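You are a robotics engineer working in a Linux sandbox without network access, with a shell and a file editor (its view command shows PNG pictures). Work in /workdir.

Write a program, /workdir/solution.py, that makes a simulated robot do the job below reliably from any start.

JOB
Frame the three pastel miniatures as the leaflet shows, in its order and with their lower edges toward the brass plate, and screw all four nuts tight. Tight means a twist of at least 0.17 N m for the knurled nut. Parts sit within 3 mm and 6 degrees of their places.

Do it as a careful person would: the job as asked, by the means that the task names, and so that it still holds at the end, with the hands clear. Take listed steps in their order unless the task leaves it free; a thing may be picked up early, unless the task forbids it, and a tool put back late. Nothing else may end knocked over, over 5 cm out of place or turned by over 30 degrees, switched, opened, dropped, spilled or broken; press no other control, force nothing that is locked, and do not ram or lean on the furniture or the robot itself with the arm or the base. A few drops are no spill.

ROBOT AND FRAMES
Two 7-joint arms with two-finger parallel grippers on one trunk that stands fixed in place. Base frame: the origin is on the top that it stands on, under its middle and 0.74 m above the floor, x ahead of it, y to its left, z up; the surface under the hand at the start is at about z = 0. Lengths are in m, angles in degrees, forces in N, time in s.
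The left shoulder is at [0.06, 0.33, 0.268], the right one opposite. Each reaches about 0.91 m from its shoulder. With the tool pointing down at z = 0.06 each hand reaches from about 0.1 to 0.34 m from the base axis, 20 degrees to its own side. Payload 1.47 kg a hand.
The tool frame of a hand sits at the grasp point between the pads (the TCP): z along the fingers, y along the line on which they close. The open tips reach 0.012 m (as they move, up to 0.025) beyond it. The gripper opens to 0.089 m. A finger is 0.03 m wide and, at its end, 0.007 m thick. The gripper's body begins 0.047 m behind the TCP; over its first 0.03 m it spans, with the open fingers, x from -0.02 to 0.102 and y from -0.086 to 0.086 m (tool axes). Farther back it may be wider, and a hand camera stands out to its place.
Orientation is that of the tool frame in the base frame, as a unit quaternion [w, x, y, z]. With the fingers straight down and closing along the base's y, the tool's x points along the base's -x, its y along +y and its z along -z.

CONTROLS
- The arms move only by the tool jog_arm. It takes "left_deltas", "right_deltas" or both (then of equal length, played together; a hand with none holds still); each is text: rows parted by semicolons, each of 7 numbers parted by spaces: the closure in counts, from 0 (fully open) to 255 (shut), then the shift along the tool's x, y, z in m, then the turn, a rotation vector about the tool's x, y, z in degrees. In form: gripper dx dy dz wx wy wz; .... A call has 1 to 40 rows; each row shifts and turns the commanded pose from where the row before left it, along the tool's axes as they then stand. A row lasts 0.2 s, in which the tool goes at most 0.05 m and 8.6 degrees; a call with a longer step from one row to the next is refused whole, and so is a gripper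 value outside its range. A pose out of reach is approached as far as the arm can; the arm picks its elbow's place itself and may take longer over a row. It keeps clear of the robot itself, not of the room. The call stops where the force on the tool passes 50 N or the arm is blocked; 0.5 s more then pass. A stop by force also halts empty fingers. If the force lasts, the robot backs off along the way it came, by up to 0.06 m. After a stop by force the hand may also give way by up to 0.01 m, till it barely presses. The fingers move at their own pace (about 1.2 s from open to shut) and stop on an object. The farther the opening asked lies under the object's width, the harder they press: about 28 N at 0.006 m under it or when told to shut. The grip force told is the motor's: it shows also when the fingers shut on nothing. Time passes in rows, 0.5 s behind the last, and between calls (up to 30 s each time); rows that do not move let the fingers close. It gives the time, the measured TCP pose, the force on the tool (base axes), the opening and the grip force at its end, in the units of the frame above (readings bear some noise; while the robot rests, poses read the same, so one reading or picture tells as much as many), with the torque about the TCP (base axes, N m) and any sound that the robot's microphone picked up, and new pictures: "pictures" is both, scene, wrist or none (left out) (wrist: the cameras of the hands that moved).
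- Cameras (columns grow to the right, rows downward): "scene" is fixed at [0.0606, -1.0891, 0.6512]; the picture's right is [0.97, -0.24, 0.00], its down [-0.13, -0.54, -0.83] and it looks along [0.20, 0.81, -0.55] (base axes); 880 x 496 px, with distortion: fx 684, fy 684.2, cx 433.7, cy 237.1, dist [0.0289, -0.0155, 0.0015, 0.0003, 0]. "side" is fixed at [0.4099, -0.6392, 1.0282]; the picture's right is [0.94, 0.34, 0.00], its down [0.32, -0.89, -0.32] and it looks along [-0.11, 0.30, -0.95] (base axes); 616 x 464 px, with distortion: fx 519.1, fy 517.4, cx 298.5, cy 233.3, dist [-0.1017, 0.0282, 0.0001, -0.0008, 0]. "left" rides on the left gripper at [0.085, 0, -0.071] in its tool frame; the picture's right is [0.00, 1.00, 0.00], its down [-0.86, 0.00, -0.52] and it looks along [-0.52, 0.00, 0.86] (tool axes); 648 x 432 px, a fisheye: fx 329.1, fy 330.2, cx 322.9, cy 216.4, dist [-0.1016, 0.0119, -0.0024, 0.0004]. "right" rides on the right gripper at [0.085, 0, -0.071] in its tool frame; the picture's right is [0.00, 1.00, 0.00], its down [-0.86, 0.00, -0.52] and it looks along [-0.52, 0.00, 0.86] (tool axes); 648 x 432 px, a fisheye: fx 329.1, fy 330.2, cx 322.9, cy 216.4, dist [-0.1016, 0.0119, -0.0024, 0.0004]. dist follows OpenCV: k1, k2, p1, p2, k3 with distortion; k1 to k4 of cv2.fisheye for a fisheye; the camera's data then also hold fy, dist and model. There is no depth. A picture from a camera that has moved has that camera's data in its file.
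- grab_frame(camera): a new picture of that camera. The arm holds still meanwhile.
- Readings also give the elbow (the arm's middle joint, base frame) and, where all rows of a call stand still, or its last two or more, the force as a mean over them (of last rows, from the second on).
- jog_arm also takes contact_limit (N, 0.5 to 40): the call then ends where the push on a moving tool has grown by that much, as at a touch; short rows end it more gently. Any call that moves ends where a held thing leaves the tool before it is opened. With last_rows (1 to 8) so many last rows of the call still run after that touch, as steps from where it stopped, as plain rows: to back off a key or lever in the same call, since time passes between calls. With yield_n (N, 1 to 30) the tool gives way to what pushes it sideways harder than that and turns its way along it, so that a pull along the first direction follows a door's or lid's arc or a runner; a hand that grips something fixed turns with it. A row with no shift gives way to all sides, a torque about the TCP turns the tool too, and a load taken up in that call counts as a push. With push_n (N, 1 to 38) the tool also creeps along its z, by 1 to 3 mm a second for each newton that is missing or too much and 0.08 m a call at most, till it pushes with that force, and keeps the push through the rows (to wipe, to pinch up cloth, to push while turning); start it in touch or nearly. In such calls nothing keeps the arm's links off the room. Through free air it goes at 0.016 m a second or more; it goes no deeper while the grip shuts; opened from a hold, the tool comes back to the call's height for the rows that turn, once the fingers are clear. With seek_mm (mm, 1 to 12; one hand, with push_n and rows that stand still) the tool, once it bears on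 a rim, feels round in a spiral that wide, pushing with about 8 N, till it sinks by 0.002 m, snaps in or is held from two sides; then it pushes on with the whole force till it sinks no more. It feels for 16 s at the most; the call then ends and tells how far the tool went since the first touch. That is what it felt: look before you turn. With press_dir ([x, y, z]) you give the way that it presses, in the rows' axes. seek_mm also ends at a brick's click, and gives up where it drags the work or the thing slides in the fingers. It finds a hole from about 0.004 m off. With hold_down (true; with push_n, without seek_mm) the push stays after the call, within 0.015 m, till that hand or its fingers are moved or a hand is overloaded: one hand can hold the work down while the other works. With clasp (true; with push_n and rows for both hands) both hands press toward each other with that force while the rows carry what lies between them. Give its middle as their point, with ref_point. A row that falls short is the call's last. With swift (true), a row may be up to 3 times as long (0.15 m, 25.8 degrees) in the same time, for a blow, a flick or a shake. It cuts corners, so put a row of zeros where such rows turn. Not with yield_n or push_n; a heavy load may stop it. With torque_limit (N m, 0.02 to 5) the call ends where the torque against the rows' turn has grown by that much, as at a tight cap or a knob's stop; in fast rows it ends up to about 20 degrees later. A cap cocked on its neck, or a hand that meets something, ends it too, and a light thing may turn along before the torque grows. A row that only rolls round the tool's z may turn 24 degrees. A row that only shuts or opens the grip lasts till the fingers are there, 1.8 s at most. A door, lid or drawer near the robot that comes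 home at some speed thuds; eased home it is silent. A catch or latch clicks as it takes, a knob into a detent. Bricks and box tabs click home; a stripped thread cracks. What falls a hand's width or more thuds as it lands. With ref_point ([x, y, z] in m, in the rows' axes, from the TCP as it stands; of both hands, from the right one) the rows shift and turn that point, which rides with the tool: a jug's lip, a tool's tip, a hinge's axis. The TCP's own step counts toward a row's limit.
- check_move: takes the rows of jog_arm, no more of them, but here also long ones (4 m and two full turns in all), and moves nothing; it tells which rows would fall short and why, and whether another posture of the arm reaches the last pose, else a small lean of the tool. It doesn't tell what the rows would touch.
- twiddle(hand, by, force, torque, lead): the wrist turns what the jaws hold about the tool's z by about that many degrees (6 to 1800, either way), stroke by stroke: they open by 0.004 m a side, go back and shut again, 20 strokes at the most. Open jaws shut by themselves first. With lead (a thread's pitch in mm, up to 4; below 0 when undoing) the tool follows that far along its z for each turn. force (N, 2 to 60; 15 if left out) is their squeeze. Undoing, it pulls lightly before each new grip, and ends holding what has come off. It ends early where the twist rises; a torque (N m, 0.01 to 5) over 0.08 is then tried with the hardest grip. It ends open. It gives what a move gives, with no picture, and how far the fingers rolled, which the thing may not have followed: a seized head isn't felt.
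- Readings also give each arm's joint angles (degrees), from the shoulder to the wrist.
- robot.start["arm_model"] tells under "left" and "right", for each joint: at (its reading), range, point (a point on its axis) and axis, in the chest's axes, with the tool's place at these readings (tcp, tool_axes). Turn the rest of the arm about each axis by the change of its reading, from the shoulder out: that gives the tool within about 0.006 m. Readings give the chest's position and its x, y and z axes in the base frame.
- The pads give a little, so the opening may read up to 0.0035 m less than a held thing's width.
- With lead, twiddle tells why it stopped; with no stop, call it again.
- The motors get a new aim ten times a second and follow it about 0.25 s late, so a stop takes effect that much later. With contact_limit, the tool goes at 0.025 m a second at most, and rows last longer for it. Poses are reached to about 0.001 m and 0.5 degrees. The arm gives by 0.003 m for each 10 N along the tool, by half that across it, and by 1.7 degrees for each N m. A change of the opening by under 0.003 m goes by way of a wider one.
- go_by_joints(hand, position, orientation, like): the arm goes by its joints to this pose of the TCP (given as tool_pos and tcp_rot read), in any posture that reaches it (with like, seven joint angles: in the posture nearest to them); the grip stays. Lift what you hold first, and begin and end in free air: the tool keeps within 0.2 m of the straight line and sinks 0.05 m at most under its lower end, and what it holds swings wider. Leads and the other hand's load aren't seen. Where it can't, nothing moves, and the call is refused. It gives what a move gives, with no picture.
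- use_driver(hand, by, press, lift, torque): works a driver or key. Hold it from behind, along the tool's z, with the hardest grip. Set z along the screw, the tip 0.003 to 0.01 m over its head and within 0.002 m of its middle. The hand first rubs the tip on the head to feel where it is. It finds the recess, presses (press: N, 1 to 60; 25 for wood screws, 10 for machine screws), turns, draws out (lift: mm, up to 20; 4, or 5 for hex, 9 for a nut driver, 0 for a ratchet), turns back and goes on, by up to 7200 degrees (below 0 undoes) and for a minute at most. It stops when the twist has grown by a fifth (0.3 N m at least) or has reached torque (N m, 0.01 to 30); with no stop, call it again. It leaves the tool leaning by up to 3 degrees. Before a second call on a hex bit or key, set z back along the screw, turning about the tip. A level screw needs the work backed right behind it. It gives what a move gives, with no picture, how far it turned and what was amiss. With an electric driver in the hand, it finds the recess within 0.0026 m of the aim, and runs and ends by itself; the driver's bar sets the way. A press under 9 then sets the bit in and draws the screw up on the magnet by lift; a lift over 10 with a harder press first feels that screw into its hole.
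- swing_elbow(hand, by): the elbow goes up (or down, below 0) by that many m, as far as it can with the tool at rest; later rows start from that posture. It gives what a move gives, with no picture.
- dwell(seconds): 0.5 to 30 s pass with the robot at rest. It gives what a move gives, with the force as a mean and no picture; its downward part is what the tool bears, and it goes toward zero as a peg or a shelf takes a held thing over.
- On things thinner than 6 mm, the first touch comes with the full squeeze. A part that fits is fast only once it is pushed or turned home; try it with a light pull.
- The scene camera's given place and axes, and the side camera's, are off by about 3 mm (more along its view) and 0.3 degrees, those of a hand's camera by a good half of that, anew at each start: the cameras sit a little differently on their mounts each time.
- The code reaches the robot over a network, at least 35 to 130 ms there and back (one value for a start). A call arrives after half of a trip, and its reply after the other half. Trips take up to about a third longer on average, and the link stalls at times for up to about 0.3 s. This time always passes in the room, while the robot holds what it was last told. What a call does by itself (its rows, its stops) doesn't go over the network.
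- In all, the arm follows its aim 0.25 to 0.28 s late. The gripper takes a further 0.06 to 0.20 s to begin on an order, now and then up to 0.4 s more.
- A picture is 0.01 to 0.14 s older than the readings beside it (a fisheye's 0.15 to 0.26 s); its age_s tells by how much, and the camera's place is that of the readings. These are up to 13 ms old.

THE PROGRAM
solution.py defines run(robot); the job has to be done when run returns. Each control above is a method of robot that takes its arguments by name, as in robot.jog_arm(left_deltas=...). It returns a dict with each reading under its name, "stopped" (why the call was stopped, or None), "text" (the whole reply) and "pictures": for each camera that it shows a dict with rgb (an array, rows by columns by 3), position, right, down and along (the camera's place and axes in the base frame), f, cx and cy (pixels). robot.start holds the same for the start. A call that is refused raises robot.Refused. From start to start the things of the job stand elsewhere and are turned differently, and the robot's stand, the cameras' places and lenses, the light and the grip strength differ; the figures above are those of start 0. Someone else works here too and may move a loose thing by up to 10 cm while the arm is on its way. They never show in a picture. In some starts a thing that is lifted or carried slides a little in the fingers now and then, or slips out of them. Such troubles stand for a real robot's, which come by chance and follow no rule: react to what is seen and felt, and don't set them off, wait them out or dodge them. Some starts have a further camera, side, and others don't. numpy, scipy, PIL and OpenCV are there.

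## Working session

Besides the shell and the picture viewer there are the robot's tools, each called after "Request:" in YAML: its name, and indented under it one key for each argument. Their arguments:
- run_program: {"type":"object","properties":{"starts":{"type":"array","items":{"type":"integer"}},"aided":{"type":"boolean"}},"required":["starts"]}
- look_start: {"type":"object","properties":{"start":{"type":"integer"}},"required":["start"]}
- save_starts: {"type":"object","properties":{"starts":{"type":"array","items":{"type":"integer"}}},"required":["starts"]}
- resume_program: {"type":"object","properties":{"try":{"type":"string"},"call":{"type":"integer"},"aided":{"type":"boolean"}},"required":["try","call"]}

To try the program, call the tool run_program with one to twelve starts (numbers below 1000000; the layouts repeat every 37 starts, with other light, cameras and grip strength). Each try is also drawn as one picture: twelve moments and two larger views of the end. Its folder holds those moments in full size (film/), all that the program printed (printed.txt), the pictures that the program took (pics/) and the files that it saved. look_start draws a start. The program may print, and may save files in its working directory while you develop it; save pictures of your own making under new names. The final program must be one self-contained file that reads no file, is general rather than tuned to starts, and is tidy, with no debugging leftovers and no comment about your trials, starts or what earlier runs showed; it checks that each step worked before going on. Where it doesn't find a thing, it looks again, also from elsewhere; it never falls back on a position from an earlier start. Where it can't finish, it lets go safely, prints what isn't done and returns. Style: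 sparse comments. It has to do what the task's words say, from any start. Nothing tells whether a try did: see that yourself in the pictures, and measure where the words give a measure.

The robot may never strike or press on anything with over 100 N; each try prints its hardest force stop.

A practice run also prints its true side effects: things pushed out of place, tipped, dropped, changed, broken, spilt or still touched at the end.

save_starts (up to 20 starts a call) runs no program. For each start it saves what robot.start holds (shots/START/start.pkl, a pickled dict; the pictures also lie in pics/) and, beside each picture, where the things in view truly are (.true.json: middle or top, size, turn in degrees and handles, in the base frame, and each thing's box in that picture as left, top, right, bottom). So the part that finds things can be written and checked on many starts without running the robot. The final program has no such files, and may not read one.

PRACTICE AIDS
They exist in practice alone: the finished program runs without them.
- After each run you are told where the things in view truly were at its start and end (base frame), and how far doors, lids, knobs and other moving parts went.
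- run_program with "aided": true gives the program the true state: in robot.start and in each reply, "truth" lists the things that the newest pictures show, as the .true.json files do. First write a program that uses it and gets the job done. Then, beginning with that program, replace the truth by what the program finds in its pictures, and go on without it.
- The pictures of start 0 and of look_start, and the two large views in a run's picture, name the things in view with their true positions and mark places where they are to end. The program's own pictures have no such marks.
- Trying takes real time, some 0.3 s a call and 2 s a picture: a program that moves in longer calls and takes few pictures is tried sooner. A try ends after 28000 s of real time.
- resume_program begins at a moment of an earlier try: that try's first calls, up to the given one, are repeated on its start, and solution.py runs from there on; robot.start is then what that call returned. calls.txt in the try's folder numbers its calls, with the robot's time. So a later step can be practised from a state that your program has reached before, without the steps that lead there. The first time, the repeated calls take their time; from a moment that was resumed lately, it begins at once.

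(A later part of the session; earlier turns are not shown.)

```bash
cd /workdir; cat dev/p7_scout.py
```

```text
class Scout(Bench):
    """Keeps the list of loose parts in step with the pictures."""
    SEARCHED = (-0.54, -0.44), (0.54, 0.15)
    OVERVIEW = (-0.33, -0.04), (-0.25, -0.26), (0, -0.2), (0.28, -0.26), (0.3, -0.01)

    def loose(self, name=None):
        return [p for p in self.parts if p.seat is None and p.T is not None and p.kind != "pane"
                and name in (None, p.name)]

    def ground(self, point, radius):
        """A grid at the height of the parts' tops: round a point, or over the whole bench."""
        low, high = np.array(self.SEARCHED)
        if point is not None:
            middle = apply(inv(self.board), point)[:2]
            low, high = middle - radius, np.minimum([1, high[1]], middle + radius)
        points = sheet(self.board @ pose([*(low + high) / 2, 0.012]), *np.maximum(high - low, 0.1) / 2, CELL)
        points[..., 2] += np.interp(self.off_board(points).max(-1), [-0.02, 0.03], [BOARD_TOP, 0])
        return points

    @staticmethod
    def covers(kind, T, points, margin):
        local = apply(inv(level(T, 0)), points - (middle_of(kind, T) - T[:3, 3]))
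        if kind == "nut":
            return np.hypot(local[..., 0], local[..., 1]) < SIZE[kind][0] / 2 + margin
        return (np.abs(local[..., :2]) < np.array(SIZE[kind][:2]) / 2 + margin).all(-1)

    def fit_part(self, kind, guesses, views, radii=(6, 3, 3)):
        """The best fit from these guesses, the likeliest also tried a little aside; a flat part stays flat."""
        def tried(T, radii=radii):
            doubt = [0.004, 0.004, 0, 0, 0, 4]
            if tilt_of(T) > 1 or T[2, 3] > BOARD_TOP + SIZE[kind][2] + 0.002:
                doubt = [0.002, 0.002, 0.002, 5, 5, 0] if kind == "nut" else [0.004, 0.004, 0.0015, 3, 4, 4]
            hiders = [p.box(-0.001) for p in self.seated() if p.kind == "miniature"] if kind != "miniature" else ()
            return *fit(views, T, OUTLINES[kind], other_colour, doubt, radii, hiders), T

        if len(guesses) > 3:
            guesses = sorted(guesses, key=lambda T: -tried(T, radii[:1])[1])[:3]
        fits = sorted(map(tried, guesses), key=lambda found: -found[1])[:2]
        asides = {"miniature": [0.004 * X, 0.004 * Y], "nut": []}.get(kind, [0.006 * Y, 0.003 * X])
        for aside, sign, (_, support, T) in itertools.product(asides, (1, -1), list(fits)):
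            if support > 0.3 and max(found[1] for found in fits) <= 0.85:
                fits.append(tried(T @ pose(sign * aside)))
        return max(fits, key=lambda found: found[1])[:2]

    def recognise(self, kind, T, views):
        """The name of the part whose outline lies at T, and T with that part's sides the right way round."""
        if kind == "miniature":
            return name_picture(views, T, self.grey)
        if kind == "edgewise bar":
            return ("bar", T) if is_brown(views, T, self.grey) else None
        if kind == "bar":
            holes = [hollowness(views, T @ pose([0, y, 0])) for y in STUDS[:2, 1]]
            holes = [abs(hole) for hole in holes if hole is not None] or [0]
            return (kind, T) if min(holes) > 0.12 or (max(holes) > 0.3 and is_brown(views, T, self.grey)) else None
        top, bottom = (hollowness(views, end) for end in (T, flipped(kind, T)))
        if (top or 0) > max(0.27, bottom or 0) or (top is None and bottom is not None and bottom < 0.12):
            T = flipped(kind, T)
        return (kind, T) if is_golden(views, T, self.grey) else None

    def examine(self, kind, point, yaw, views, last=(), propped=False):
        """The part of this kind that lies at the point, if any: as things rest there, as last seen, or propped up."""
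        def measured(kind, guesses):
            T, support = self.fit_part(kind, self.resting(kind, point, yaw) + list(guesses), views)
            if propped and 0.15 < support < 0.85:
                slopes = {"miniature": (14, 16), "nut": (30, 30)}.get(kind, (10, 28))
                loose = self.fit_part(kind, [flat @ pose(R=rot(X, a * slopes[0]) @ rot(Y, b * slopes[1]))
                                             for a in (0, 1, -1) for b in (0, 1, -1)], views, (10, 6, 3, 3))
                return loose if loose[1] > support + 0.05 else (T, support)
            return T, support

        flat = pose(point, rot(Z, yaw))
        if propped and not {"bar": is_brown, "nut": is_golden}.get(kind, lambda *_: True)(views, flat, self.grey):
            return None
        T, support = measured(kind, last)
        if kind == "nut" and 0.3 < support < 0.75:
            lying = [T for turn in range(0, 180, 15) for T in self.resting(kind, point, turn, on_side=True)
                     if abs(tilt_of(T) - 90) < 1]
            other = self.fit_part(kind, lying or [T], views)
            if other[1] > support + 0.08:
                T, support = other
        if kind == "bar" and 0.2 < support < 0.8:
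            other = measured("edgewise bar", ())
            if other[1] > max(support + 0.05, 0.65) and tilt_of(other[0]) < 30:
                kind, (T, support) = "edgewise bar", other
        named = support > 0.55 and self.recognise(kind, T, views)
        return Part(kind, *named, support) if named else None

    def sightings(self, views, ground, kinds, shown, propped=False):
        image, clear = chart(views, ground)
        shown = shown & (clear > 1)
        if self.grey is None:
            self.grey = np.median(image[shown & (self.off_board(ground).max(-1) < 0)], 0)
        image -= self.grey
        edges = edges_by_heading(image, shown)
        for kind in kinds:
            spots = spot_nuts(edges, image, shown) if kind == "nut" else spot_boxes(kind, edges, image)
            for cell, yaw in spots + (spot_boxes("edgewise bar", edges, image) if propped and kind == "bar" else []):
                part = shown[cell] and self.examine(kind, ground[cell], yaw + heading(self.board[:3, 0]),
                                                    best_views(views, ground[cell]), propped=propped)
                if part and not any(p.name == part.name and part.is_near(p, 0.004) for p in self.seated()):
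                    shown &= ~self.covers(part.kind, part.T, ground, 0.007)
                    yield part

    def is_gone(self, part, views, others):
        """Whether the part's place is in plain view, with nothing lying on it, and empty."""
        corners = apply(part.T, rectangle(0, 0, *np.array(SIZE[part.kind][:2]) / 2 + 0.004)[:, 0])
        return (max(clarity(view, corners).min() for view in views) > 4
                and not any(p.lies_on(part) for p in others)
                and not self.examine(part.kind, part.middle, heading(part.T[:3, 0]), best_views(views, part.middle),
                                     [part.T]))

    def notice(self, views, point=None, radius=0.15, but=None):
        """Brings the list up to date from new pictures: everywhere, or round a point."""
        if not views:
            return
        ground = self.ground(point, radius)
        seen = list(self.sightings(views, ground, ("miniature", "nut", "bar"),
                                   ~self.covers("frame", self.frame, ground, 0.003)))
        for part in self.loose():
            same = [p for p in seen if p.name == part.name and (part.is_near(p, 0.015) or part.kind == "miniature")]
            seen = [p for p in seen if p not in same]
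            if part is but:
                continue
            if same:
                part.kind, part.T = same[0].kind, same[0].T
            elif self.is_gone(part, views, self.loose() + seen):
                self.parts.remove(part)
        known = self.fixtures()[2:3] + self.part_boxes()
        self.parts += [p for p in seen if p.kind != "nut" or room_to_boxes(p.balls(), known) > -0.005]

    def missing(self):
        return [name for name, count in NEEDED.items() if sum(p.name == name for p in self.parts) < count]

    def notice_perched(self, views, point=None):
        """Looks for the missing parts on top of the frame, the pane and the other parts, or propped against them."""
        ground, boxes = self.ground(point, 0.15), self.fixtures() + self.frame_boxes()[:1] + self.part_boxes()
        for name in self.missing() if views else ():
            known, best = [p for p in self.parts if p.name == name], None
            free = np.all([np.linalg.norm((ground - p.middle)[..., :2], axis=-1) > 0.006
                           for p in self.parts if p.T is not None and kind_of(p.name) in (kind_of(name), "pane")], 0)
            for z in (0.028, 0.036, 0.044, 0.02, 0.052, 0.06):
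                for part in self.sightings(views, ground * [1, 1, 0] + z * Z, [kind_of(name)], free, propped=True):
                    if (part.name == name and part.support > (best.support if best else 0.65)
                            and not any(part.is_near(p, 0.012) for p in known)
                            and room_to_boxes(part.balls(), boxes) > -0.0045):
                        best = part
                if best and best.support > 0.82:
                    break
            self.parts += [best] if best else []

    def locate(self, part, fresh, earlier=()):
        """Measures a part anew; the fresh pictures must show it by themselves, in case it has just been moved."""
        kind, before = part.kind, part.T
        T, support = self.fit_part(kind, [before], fresh, (10, 5, 3))
        first = Part(kind, part.name, T)
        for views in (fresh + list(earlier), fresh) if support > 0.55 else ():
            seen = self.examine(kind, first.middle, heading(T[:3, 0]), best_views(views, first.middle, 6), [T])
            if seen and (seen.kind, seen.name) == (kind, part.name) and seen.is_near(first, 0.003):
                part.T = seen.T @ pose(R=rot(Z, heading(seen.T[:3, :3].T @ before[:3, 0]) * (kind == "nut")))
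                return
        raise Trouble(f"the {part.name} is not where it was seen")

    def look_round(self, point):
        """Pictures of a place from three sides."""
        point, views = np.r_[point[:2], 0.02], []
        for hand in self.by_reach(point):
            self.park(self.other(hand))
            outward = heading(point - hand.chain.shoulder)
            for side in (60, 180, -60):
                eyes = (point + rot(Z, outward + side + turn) @ [out, 0, up]
                        for out, up in ((0.085, 0.19), (0.06, 0.26)) for turn in (0, 30, -30))
                views += itertools.islice(filter(None, (self.look_from(hand, eye, point[None]) for eye in eyes)), 1)
            if len(views) > 1:
                break
        self.notice(views, point, 0.2)
        self.notice_perched(views, point)
        return views

    def tour(self, hand, places, distance):
        places = [place for place in apply(self.board, [[x, y, 0] for x, y in places]) if self.by_reach(place)[0] is hand]
        if places:
            self.park(self.other(hand))
        return list(filter(None, (self.look_at(hand, place, distance) for place in places)))

    def search(self, closely):
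        places = itertools.product((-0.36, -0.18, 0, 0.18, 0.36), (-0.32, -0.16, 0.02)) if closely else self.OVERVIEW
        places, distance = list(places), 0.2 if closely else 0.3
        views = [view for hand in self.hands for view in self.tour(hand, places, distance)]
        self.notice(views)
        if closely:
            self.notice_perched(views)

    def find(self, name):
        """The loose part of this name that lies nearest the frame; one that has gone missing is searched for first."""
        for search in (lambda: self.look_round(apply(self.frame, 0.07 * X)),
                       lambda: self.look_round(apply(self.frame, -0.07 * X)), lambda: self.search(closely=False),
                       lambda: self.search(closely=True), lambda: self.look_round(self.stand[:3, 3])):
            if name in self.missing():
                search()
        if not self.loose(name):
            raise Trouble(f"no loose {name} is to be seen")
        return min(self.loose(name), key=lambda part: room_to_boxes(part.balls(), self.frame_boxes()))

    def find_pane(self, views):
        """Measures the pane where it was last known; failing that, wherever its faint outline shows."""
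        def measured(T):
            return fit(best_views(views, T[:3, 3], 4), T, pane_outline, other_colour, [0.01, 0.01, 0, 0, 0, 4], faint=0.04)

        T, support = measured(self.pane.T)
        if support < 0.45:
            ground = sheet(level(self.pane.T, self.stand[2, 3]), 0.28, 0.28, CELL)
            image, clear = chart(views, ground)
            spots = spot_boxes("pane", edges_by_heading(image * np.float32([4, 2, 2]), clear > 1), image)
            T, support = max((measured(pose(ground[cell], rot(Z, yaw + heading(self.pane.T[:3, 0]))))
                              for cell, yaw in spots), key=lambda found: found[1], default=(T, 0))
        if support >= 0.45:
            self.pane.T = T
        return support >= 0.45

    def survey(self):
        self.find_frame()
        self.pane.T, views = self.stand, []
        for hand in self.other(self.main), self.main:
            views += self.calibrate(hand)
            self.measure_fixtures(views)
            self.pane.T = self.stand
            views += self.tour(hand, self.OVERVIEW, 0.28)
        self.notice(views)
        self.find_pane(views)
        if self.missing():
            self.search(closely=True)
```

```bash
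cd /workdir; cat dev/p8_handle.py
```

```text
# ---------------------------------------------------------------- picking up and putting down

class Grip:
    """A way to hold a part: the tool's pose in the part's frame and the width between the pads.

    A part that lies the wrong way up is let go with a lean, from which it settles by itself."""

    def __init__(self, kind, yaw, pitch, slide, height, corner, endwise=False):
        w, l, t = SIZE[kind]
        lengthwise = kind == "miniature" and yaw % 180 == 0
        self.width, self.pitch = l if lengthwise else w, pitch
        R = downward(yaw) @ rot(Y, pitch)
        tips = rot(Z, yaw) @ X * slide * (w if lengthwise else l) + (height - t) * Z
        tips += corner * np.sign(R[2, 0]) * R[:, 0] + (0.005 if 60 < abs(pitch) <= 90 else 0) * R[:, 2]
        self.width = t if endwise else self.width
        self.T = pose(tips - reach(self.width) * R[:, 2], R @ rot(Z, 90 * endwise))
        self.cost = abs(pitch) / 15 + 6 * abs(slide) + 120 * height + 20 * corner + 0.8 * lengthwise + 5 * endwise
        if kind == "edgewise bar":
            self.lean = turned_about([w / 2, 0, -t], Y, 48)
        elif abs(pitch) > 90 or endwise:
            self.lean = raised(turned_about(-t / 2 * Z, R[:, 1], -np.sign(pitch) * 90), (w - t) / 2)
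        else:
            self.lean = turned_about(-t / 2 * Z, R[:, 1], -np.sign(pitch) * np.clip(abs(pitch) - 45, 0, 35))


def all_grips(kind):
    yaws = {"miniature": (90, 270, 0, 180), "nut": range(0, 360, 15)}.get(kind, (90, 270))
    slides = (0,) if kind == "nut" else (0, 0.15, -0.15, 0.3, -0.3)
    ways = [way for way in itertools.product(yaws, range(-45, 46, 15), slides, (0.004, 0.0065), (0, 0.01))
            if way[1] or not way[4]]
    if kind == "nut":
        ways += itertools.product(yaws, (60, -60, 75, -75, 90, -90), slides, (0.007, 0.011), (0,))
        ways += itertools.product(yaws, (135, -135), slides, (0.0105, 0.0085), (-0.01,))
        ways += itertools.product(yaws, (90, -90), slides, (0.008,), (0,), (True,))
    if kind == "edgewise bar":
        ways = itertools.product(yaws, (0, 15, -15), slides, (0.0115,), (0,))
    return sorted((Grip(kind, *way) for way in ways), key=lambda grip: grip.cost)


GRIPS = {kind: all_grips(kind) for kind in OUTLINES}


def backed(T, distance):
    return T @ pose([0, 0, -distance])


def loaded_shape(kind, width, hold):
    return np.vstack([hand_balls(width), placed(hold, part_balls(kind))])


class Pick:
    """A hand's way in to a grasp and out again, with its joint angles at the end."""

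    def __init__(self, hand, grip, opening, hover, grasp, exits, last):
        self.hand, self.grip, self.opening, self.last = hand, grip, opening, last
        self.hover, self.grasp, self.exits = hover, grasp, exits


class Handler(Scout):
    CARRY, DROP = 0.08, 0.011

    def approach(self, part, hand, grip, space, margin=0.0012):
        """How the hand can come in for this grip and get the part out again, if there is room."""
        grasp = part.squared @ grip.T
        if space.tool_room(grasp, hand_balls(grip.width)) < margin:
            return None
        if any(distance < 0.006 and angle < 20 for distance, angle in (gap(grasp, T) for T in self.failed)):
            return None
        for opening in np.minimum(grip.width + np.array([0.022, 0.013, 0.008]), OPEN):
            shape = hand_balls(opening)
            if all(space.tool_room(backed(grasp, back), shape) > margin for back in (0, 0.012, 0.025, 0.05)):
                break
        else:
            return None
        overhangs, shut = self.fixtures() + self.part_boxes(part), hand_balls(grip.width)
        for aside in [*np.outer((0, 0.012, -0.012, 0.022, -0.022), self.board[:3, 0]), grasp[:3, 2] * [-0.07, -0.07, 0]]:
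            out = pose(aside + 0.005 * Z)
            if all(min(space.tool_room(raised(out, up) @ grasp, shut),
                       room_to_boxes(placed(raised(out, up), part.balls()), overhangs)) > margin
                   for up in (0.004, 0.012, 0.02, 0.03, 0.045)):
                hover = shifted(backed(grasp, 0.05), aside + 0.03 * Z)
                top = raised(out @ grasp, self.CARRY + SIZE[part.kind][2] - part.T[2, 3])
                q = space.posture([hover, grasp, top], shape)
                if q is not None:
                    exits = [raised(grasp, 0.005), out @ grasp, top] if aside.any() else [top]
                    return Pick(hand, grip, opening, hover, grasp, exits, space.follow(q, [grasp, top])[-1])
                if space.tool_room(hover, shape) > 0.012:
                    break
        return None

    def delivery(self, part, hold, width, goals, space, q, drop=0.0):
        """The first goal, raised by drop at most, at which a hand that holds the part so has room to let go."""
        laden = loaded_shape(part.kind, width, hold)
        shape = loaded_shape(part.kind, width + 0.005, hold) if drop else hand_balls(width + 0.005)
        for goal in goals:
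            for height in np.arange(0, drop + 1e-4, 0.0015):
                T = raised(goal, height) @ inv(hold)
                if space.tool_room(T, shape) > 0.0005:
                    if space.carry(q, space.chain.forward(q)[0], [self.above(part, goal) @ inv(hold), T], laden):
                        return raised(goal, height)
                    break
        return None

    def above(self, part, goal):
        return raised(goal, self.CARRY + SIZE[part.kind][2] - goal[2, 3])

    def free_spots(self, part, hand):
        """Flat, open places within easy reach of this hand and of the one that works at the frame."""
        w, l, t = SIZE[part.kind]
        radius = np.hypot(w, l) / 2
        boxes = self.fixtures()[2:] + self.frame_boxes() + self.part_boxes(part)
        points = sheet(self.board @ pose([0.1, -0.16, 0]), 0.42, 0.22, 0.02).reshape(-1, 3)
        off = self.off_board(points).max(1)
        points[:, 2] = np.where(off < 0, BOARD_TOP, 0) + t
        spans = [np.linalg.norm((points - h.chain.shoulder)[:, :2], axis=1) for h in (self.main, hand)]
        good = (np.abs(off) > radius + 0.006) & (spans[0] > 0.27) & (spans[0] < 0.66) & (spans[1] > 0.25)
        spots = []
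        for point, span in zip(points[good], np.abs(np.array(spans) - 0.44).max(0)[good]):
            ball = np.array([[*point, radius]])
            room = min(room_to_boxes(ball, boxes), room_to_balls(ball, MAST) - 0.06)
            if room > 0.008:
                spots.append((span - 4 * min(room, 0.035), point))
        return [pose(point, rot(Z, yaw)) for _, point in sorted(spots, key=lambda s: s[0])[:40:4]
                for yaw in range(0, 360, 45)]

    def picks(self, part):
        """Ways to pick the part up, with whether it can go straight to a seat or must be laid down first."""
        main, spaces = self.main, {hand: self.space(hand, part, alone=True) for hand in self.hands}
        if part.kind in ("miniature", "bar") or (part.kind == "nut" and tilt_of(part.T) < 5):
            seats = self.seats(part)
            for grip in GRIPS[part.kind]:
                if grip.cost > 3 or (part.kind == "nut" and grip.pitch):
                    continue
                pick = self.approach(part, main, grip, spaces[main])
                if pick and self.delivery(part, inv(grip.T), grip.width, seats, spaces[main], pick.last) is not None:
                    yield pick, True
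        spots = {hand: self.free_spots(part, hand) for hand in self.hands}
        for grip, hand in itertools.product(GRIPS[part.kind], self.by_reach(part.T[:3, 3])):
            pick = self.approach(part, hand, grip, spaces[hand])
            if pick and self.delivery(part, inv(grip.T), grip.width, [T @ grip.lean for T in spots[hand]],
                                      spaces[hand], pick.last, self.DROP) is not None:
                yield pick, False

    def seats(self, part):
        """Where the part may go, as the frame now lies; turned copies where its symmetry allows."""
        t = SIZE[part.kind][2]
        if part.kind == "miniature":
            places = [pose([WINDOW_X[ORDER.index(part.name)], WINDOW_Y, t - WINDOW_DEPTH])]
        elif part.kind == "bar":
            places = [pose([x, 0, t], rot(Z, yaw)) for x in (STUDS[0, 0], STUDS[1, 0]) for yaw in (0, 180)]
        else:
            places = [pose([*stud, t + STUD_TOP - MAT_TOP], rot(Z, yaw)) for stud in STUDS for yaw in range(0, 360, 45)]
        taken = [p.seat[:2, 3] for p in self.seated() if p.kind == part.kind]
        return [self.frame @ T for T in places if all(np.linalg.norm(T[:2, 3] - at) > 0.02 for at in taken)]

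    def reach_for(self, part):
        """Brings a hand over the part; tells how it will take it, and whether it can then go straight to a seat."""
        for _ in range(2):
            for pick, direct in itertools.islice(self.picks(part), 12):
                self.park(self.other(pick.hand))
                pick.hand.open(pick.opening)
                if self.go(pick.hand, pick.hover, pick.grasp, pick.exits[-1]):
                    return pick, direct
            self.look_again(part)
        self.drag(part)
        raise Trouble(f"no hand could get at the {part.name}")

    def look_again(self, part):
        views = self.look_round(part.middle)
        if part not in self.parts:
            raise Trouble(f"the {part.name} is not where it was seen")
        return views

    def drag(self, part):
        """Draws a hemmed-in part out into the open, with the shut fingers on top of it."""
        boxes, balls = self.fixtures()[2:] + self.frame_boxes() + self.part_boxes(part), part.balls()

        def room(way):
            return sum(min(room_to_boxes(placed(pose(share * way), balls), boxes), 0.02) for share in (0.2, 0.5, 1))

        ways = sorted((0.03 * rot(Z, yaw) @ X for yaw in range(0, 360, 20)), key=room, reverse=True)
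        top = np.r_[part.middle[:2], heights(part.middle[None], [part.box()])]
        for hand, way, yaw in itertools.product(self.by_reach(top), ways[:2], range(0, 360, 30)):
            T, space = pose(top + reach(0.002) * Z, downward(yaw)), self.space(hand, part, alone=True)
            poses = raised(T, 0.04), T, shifted(T, way)
            if min(space.tool_room(at, hand_balls(0.002)) for at in poses) > 0:
                self.park(self.other(hand))
                hand.open(0.002)
                if self.go(hand, *poses):
                    hand.move(raised(T, 0.014))
                    if hand.feel(raised(T, -0.005), 3):
                        hand.rub(shifted(hand.aim, way), 3)
                    return hand.move(raised(hand.aim, 0.05), step=0.015)

    def sidestep(self, hand):
        space, shape = self.space(hand), hand.shape()
        for side in (0.05, -0.05, 0.025, -0.025):
            T = raised(hand.aim @ pose([0, side, 0]), 0.01)
            q = hand.chain.solve(T, hand.joints)
            if q is not None and space.arm_room(q, shape, 0.012) > 0:
                return hand.move(T, step=0.04)

    def take(self, part):
        """Picks the part up; gives the hand, and whether it can go straight to a seat."""
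        earlier = self.look_again(part) if part.kind == "nut" and tilt_of(part.T) > 5 else []
        pick, direct = self.reach_for(part)
        hand, grip, planned = pick.hand, pick.grip, part.T
        views = [self.look(hand)]
        self.sidestep(hand)
        views.append(self.look(hand))
        self.locate(part, views, earlier)
        self.notice(views, part.middle, 0.13, but=part)
        pick, expected = self.approach(part, hand, grip, self.space(hand, part), 0.0), part.T
        if not pick or gap(planned, expected)[1] > 25:
            self.failed.append(part.squared @ grip.T)
            raise Trouble(f"the {part.name} needs another grip")
        hand.open(pick.opening)
        hand.move(pick.hover, backed(pick.grasp, 0.05), backed(pick.grasp, 0.028), step=0.03)
        views.append(self.look(hand))
        self.locate(part, views[-1:], views[:-1] + earlier)
        if np.linalg.norm(part.middle - middle_of(part.kind, expected)) > 0.003 or gap(expected, part.T)[1] > 10:
            raise Trouble(f"the {part.name} is not where it was seen")
        if part.kind == "miniature":
            part.face = max((grain(view, part.T) for view in views), key=lambda face: np.abs(face).sum())
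        grasp = part.squared @ grip.T
        self.failed.append(grasp)
        hand.move(backed(grasp, 0.026))
        if hand.feel(grasp, 4) > 0.002:
            raise Trouble(f"the fingers met something on their way to the {part.name}")
        hand.open(grip.width - 0.01, rows=3)
        as_planned = abs(hand.read("opening") - grip.width + 0.001) < 0.003
        rolled_over = part.name == "bar" and tilt_of(part.T) > 15 and 0.011 < hand.read("opening") < 0.021
        if not (hand.holds and (as_planned or rolled_over)):
            raise Trouble(f"the fingers did not close on the {part.name}")
        self.failed.pop()
        hand.load, hand.hold, hand.grip, part.T = part, inv(hand.aim) @ part.squared, grip, None
        hand.move(raised(hand.aim, 0.004), *pick.exits, step=0.012)
        return hand, direct and as_planned

    @staticmethod
    def gauge(hand, view):
        """Measures how the part lies between the pads, where it may have slid and turned."""
        part, hold = hand.load, hand.hold
        if part.kind == "miniature":
            motions = np.array([[0, 0, 0.004, 0, 0, 0], [0, 0, 0, *0.1 * hold[1, :3]]])
            T, support = match_face(view, view.tool @ hold, part.face, motions)
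        else:
            pivot = pose(middle_of(part.kind, hold))
            outline, start = outline_at(inv(pivot) @ hold, OUTLINES[part.kind]), view.tool @ pivot
            doubt = [0.004, 0.0005, 0.002, 0.5, 5, 0.5]
            T, support = fit([view], start, outline, other_colour, doubt, (4, 3))
            slides = itertools.product((0, 0.006, -0.006, 0.012, -0.012), (0, 0.005), (0, 0.2, -0.2))
            for x, z, pitch in sorted(slides, key=lambda slide: np.abs(slide) @ [1, 1, 0.03]):
                if support < 0.8:
                    slid = fit([view], start @ twist([x, 0, z, 0, pitch, 0]), outline, other_colour, doubt, (12, 6, 3))
                    T, support = slid if slid[1] > support + 0.04 else (T, support)
            T = T @ inv(pivot) @ hold
        if support < 0.6:
            raise Trouble(f"the {part.name} cannot be made out in the fingers")
        hand.hold = inv(view.tool) @ T

    @staticmethod
    def let_go(hand, by):
        hand.open(hand.read("opening") + by, rows=2)
        hand.move(backed(hand.aim, 0.02), raised(backed(hand.aim, 0.03), 0.055), step=0.02)

    def lay_down(self, hand):
        part, grip = hand.load, hand.grip
        spots = [T @ grip.lean for T in self.free_spots(part, hand)]
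        goal = self.delivery(part, hand.hold, grip.width, spots, self.space(hand), hand.joints, self.DROP)
        if goal is None:
            raise Trouble(f"there is no place to lay the {part.name} down")
        self.carry(hand, self.above(part, goal) @ inv(hand.hold), goal @ inv(hand.hold))
        view = self.look(hand)
        with contextlib.suppress(Trouble):
            self.gauge(hand, view)
        T = goal @ inv(hand.hold)
        hand.move(raised(T, 0.012), step=0.025)
        hand.feel(raised(T, -0.002), 3)
        self.let_go(hand, 0.006 if part.kind == "edgewise bar" else 0.012)

    def line_up(self, hand, entry):
        """Brings the held part to just above where it enters its seat; gives the seat in the frame's axes."""
        part = hand.load
        goal = self.delivery(part, hand.hold, hand.grip.width, self.seats(part), self.space(hand), hand.joints)
        if goal is None:
            raise Trouble(f"the {part.name} cannot reach its seat")
        seat = inv(self.frame) @ goal
        self.carry(hand, self.above(part, goal) @ inv(hand.hold), goal @ inv(hand.hold))
        for height in (0.012, 0.004):
            view = self.look(hand)
            self.gauge(hand, view)
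            self.check_frame([view])
            hand.move(raised(self.frame @ seat, entry + height) @ inv(hand.hold), step=0.015)
        return seat

    def insert(self, hand):
        part = hand.load
        entry = WINDOW_DEPTH if part.kind == "miniature" else STUD_TOP - MAT_TOP
        for _ in range(3):
            seat = self.line_up(hand, entry)
            goal = self.frame @ seat @ inv(hand.hold)
            hand.feel(raised(goal, -0.003), 6)
            hand.press(6, 18 if hand.pose[2, 3] - goal[2, 3] > 0.006 else 6)
            if hand.pose[2, 3] - goal[2, 3] < 0.0018:
                break
            hand.move(self.above(part, self.frame @ seat) @ inv(hand.hold), step=0.01)
        else:
            raise Trouble(f"the {part.name} does not go into its seat")
        hand.move(raised(hand.aim, 0.0005))
        self.let_go(hand, 0.007 if part.kind == "miniature" else 0.005)
        part.seat, part.T = seat, self.frame @ seat
        self.check_seats(hand)

    def sits(self, part, view):
        if part.kind == "miniature":
            T, support = match_face(view, part.T, part.face, np.array([[0, 0, 0, 0, 0, 0.05]]))
        else:
            hiders = self.part_boxes(part) + self.frame_boxes()
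            T, support = fit([view], part.T, OUTLINES["bar"], other_colour, [0.002, 0.002, 0, 0, 0, 2], (5, 3), hiders)
        rim = rectangle(0, 0, *np.array(SIZE[part.kind][:2]) / 2)[:, 0]
        return support > 0.6 and np.abs(apply(inv(part.T) @ T, rim) - rim).max() < 0.0025

    def check_seats(self, hand):
        """Looks the frame over; a part that shows in its seat in none of the pictures counts as loose again."""
        doubted = self.seated()
        for distance in (0.2, 0.17, 0.19, 0.15):
            target = np.mean([p.middle for p in doubted], 0) if distance == 0.2 else doubted[0].middle
            view = self.look_at(hand, target, distance)
            if view:
                self.check_frame([view])
                doubted = [part for part in doubted if not self.sits(part, view)]
                if not doubted:
                    return
        for part in doubted:
            part.seat = None
        raise Trouble(f"the {doubted[0].name} does not lie in its seat")

    def screw_on(self, hand):
        nut = hand.load
        for _ in range(3):
            seat = self.line_up(hand, 0)
            goal, free = self.frame @ seat @ inv(hand.hold), hand.strain()
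            hand.feel(raised(goal, -0.006), 5)
            hand.press(5, 6)
            if hand.pose[2, 3] < goal[2, 3] - 0.001:
                break
            # A nut that the thread has caught holds the hand back.
            hand.move(raised(hand.aim, 0.004))
            if hand.strain()[2] < free[2] - 0.9:
                hand.move(raised(hand.aim, -0.004))
                break
            hand.move(self.above(nut, self.frame @ seat) @ inv(hand.hold), step=0.01)
        else:
            raise Trouble("the nut does not go onto its stud")
        middle = middle_of("nut", hand.pose @ hand.hold)
        hand.open(SIZE["nut"][0] + 0.009, rows=3)
        self.start_nut(nut, seat)
        top = nut.T[2, 3] + THREAD_TURNS * THREAD_PITCH
        hand.move(self.over_nut(middle, top, heading(hand.aim[:3, 0])), step=0.003)
        self.tighten(hand, nut, THREAD_TURNS)

    def start_nut(self, nut, stud):
        nut.seat = pose([*stud[:2, 3], SIZE["bar"][2] + SIZE["pane"][2] + SIZE["nut"][2]])
        nut.T = self.frame @ nut.seat

    @staticmethod
    def over_nut(middle, top, yaw):
        return pose([*middle[:2], top - SIZE["nut"][2] + 0.004 + reach(SIZE["nut"][0])], downward(yaw))

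    def tighten(self, hand, nut, turns):
        """Turns the nut under the hand till the twist rises, then feels whether it is down on the pane."""
        rolled, stopped = 0, ""
        while not stopped and rolled < 360 * (turns + 2):
            reply = hand.call("twiddle", hand=hand.side, by=float(np.clip(360 * turns - rolled + 120, 240, 900)),
                              force=15, torque=TWIST, lead=1000 * THREAD_PITCH)
            rolled, stopped = rolled + max(reply["fingers rolled"], 30), reply["stopped"] or ""
            hand.aim, hand.asked = hand.pose, hand.read("opening")
        hand.move(raised(hand.aim, 0.04), step=0.015)
        height = self.touch(hand, nut.seat[:3, 3], 3)
        nut.tight = "rose to the torque" in stopped and abs(height) < 0.002
        if not nut.tight:
            raise Trouble(f"the nut is {1000 * height:.0f} mm high after {rolled / 360:.1f} turns ({stopped})")

    def retighten(self, nut):
        """Goes on with a nut that was started on its stud, if it is still there."""
        hand = self.main
        self.park(self.other(hand))
        self.check_frame(list(filter(None, [self.look_at(hand, self.frame[:3, 3], 0.2)])))
        height = self.touch(hand, nut.seat[:3, 3], 3)
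        if height < -0.003:
            self.parts.remove(nut)
            raise Trouble("the nut is not on its stud")
        hand.open(SIZE["nut"][0] + 0.012)
        for turn in (0, 90, -90, 180):
            T = self.over_nut(nut.middle, nut.T[2, 3] + height, heading(hand.aim[:3, 0]) + turn)
            if self.go(hand, raised(T, 0.04), T):
                hand.move(raised(T, 0.018))
                if not hand.feel(T, 4):
                    return self.tighten(hand, nut, height / THREAD_PITCH)
                break
        raise Trouble("the fingers do not get round the nut")

    def touch(self, hand, point, force):
        """How far above this point on the frame the shut fingers first meet something."""
        point = apply(self.frame, point)
        hand.open(0.002)
        for turn in (0, 90, -90, 180):
            T = pose(point + reach(0.002) * Z, downward(heading(hand.aim[:3, 0]) + turn))
            if self.go(hand, raised(T, 0.04), T):
                hand.move(raised(T, 0.018))
                hand.feel(raised(T, -0.004), force)
                height = hand.pose[2, 3] - T[2, 3]
                hand.move(raised(T, 0.05), step=0.015)
                return height
        raise Trouble("the hand cannot get over the frame")
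```

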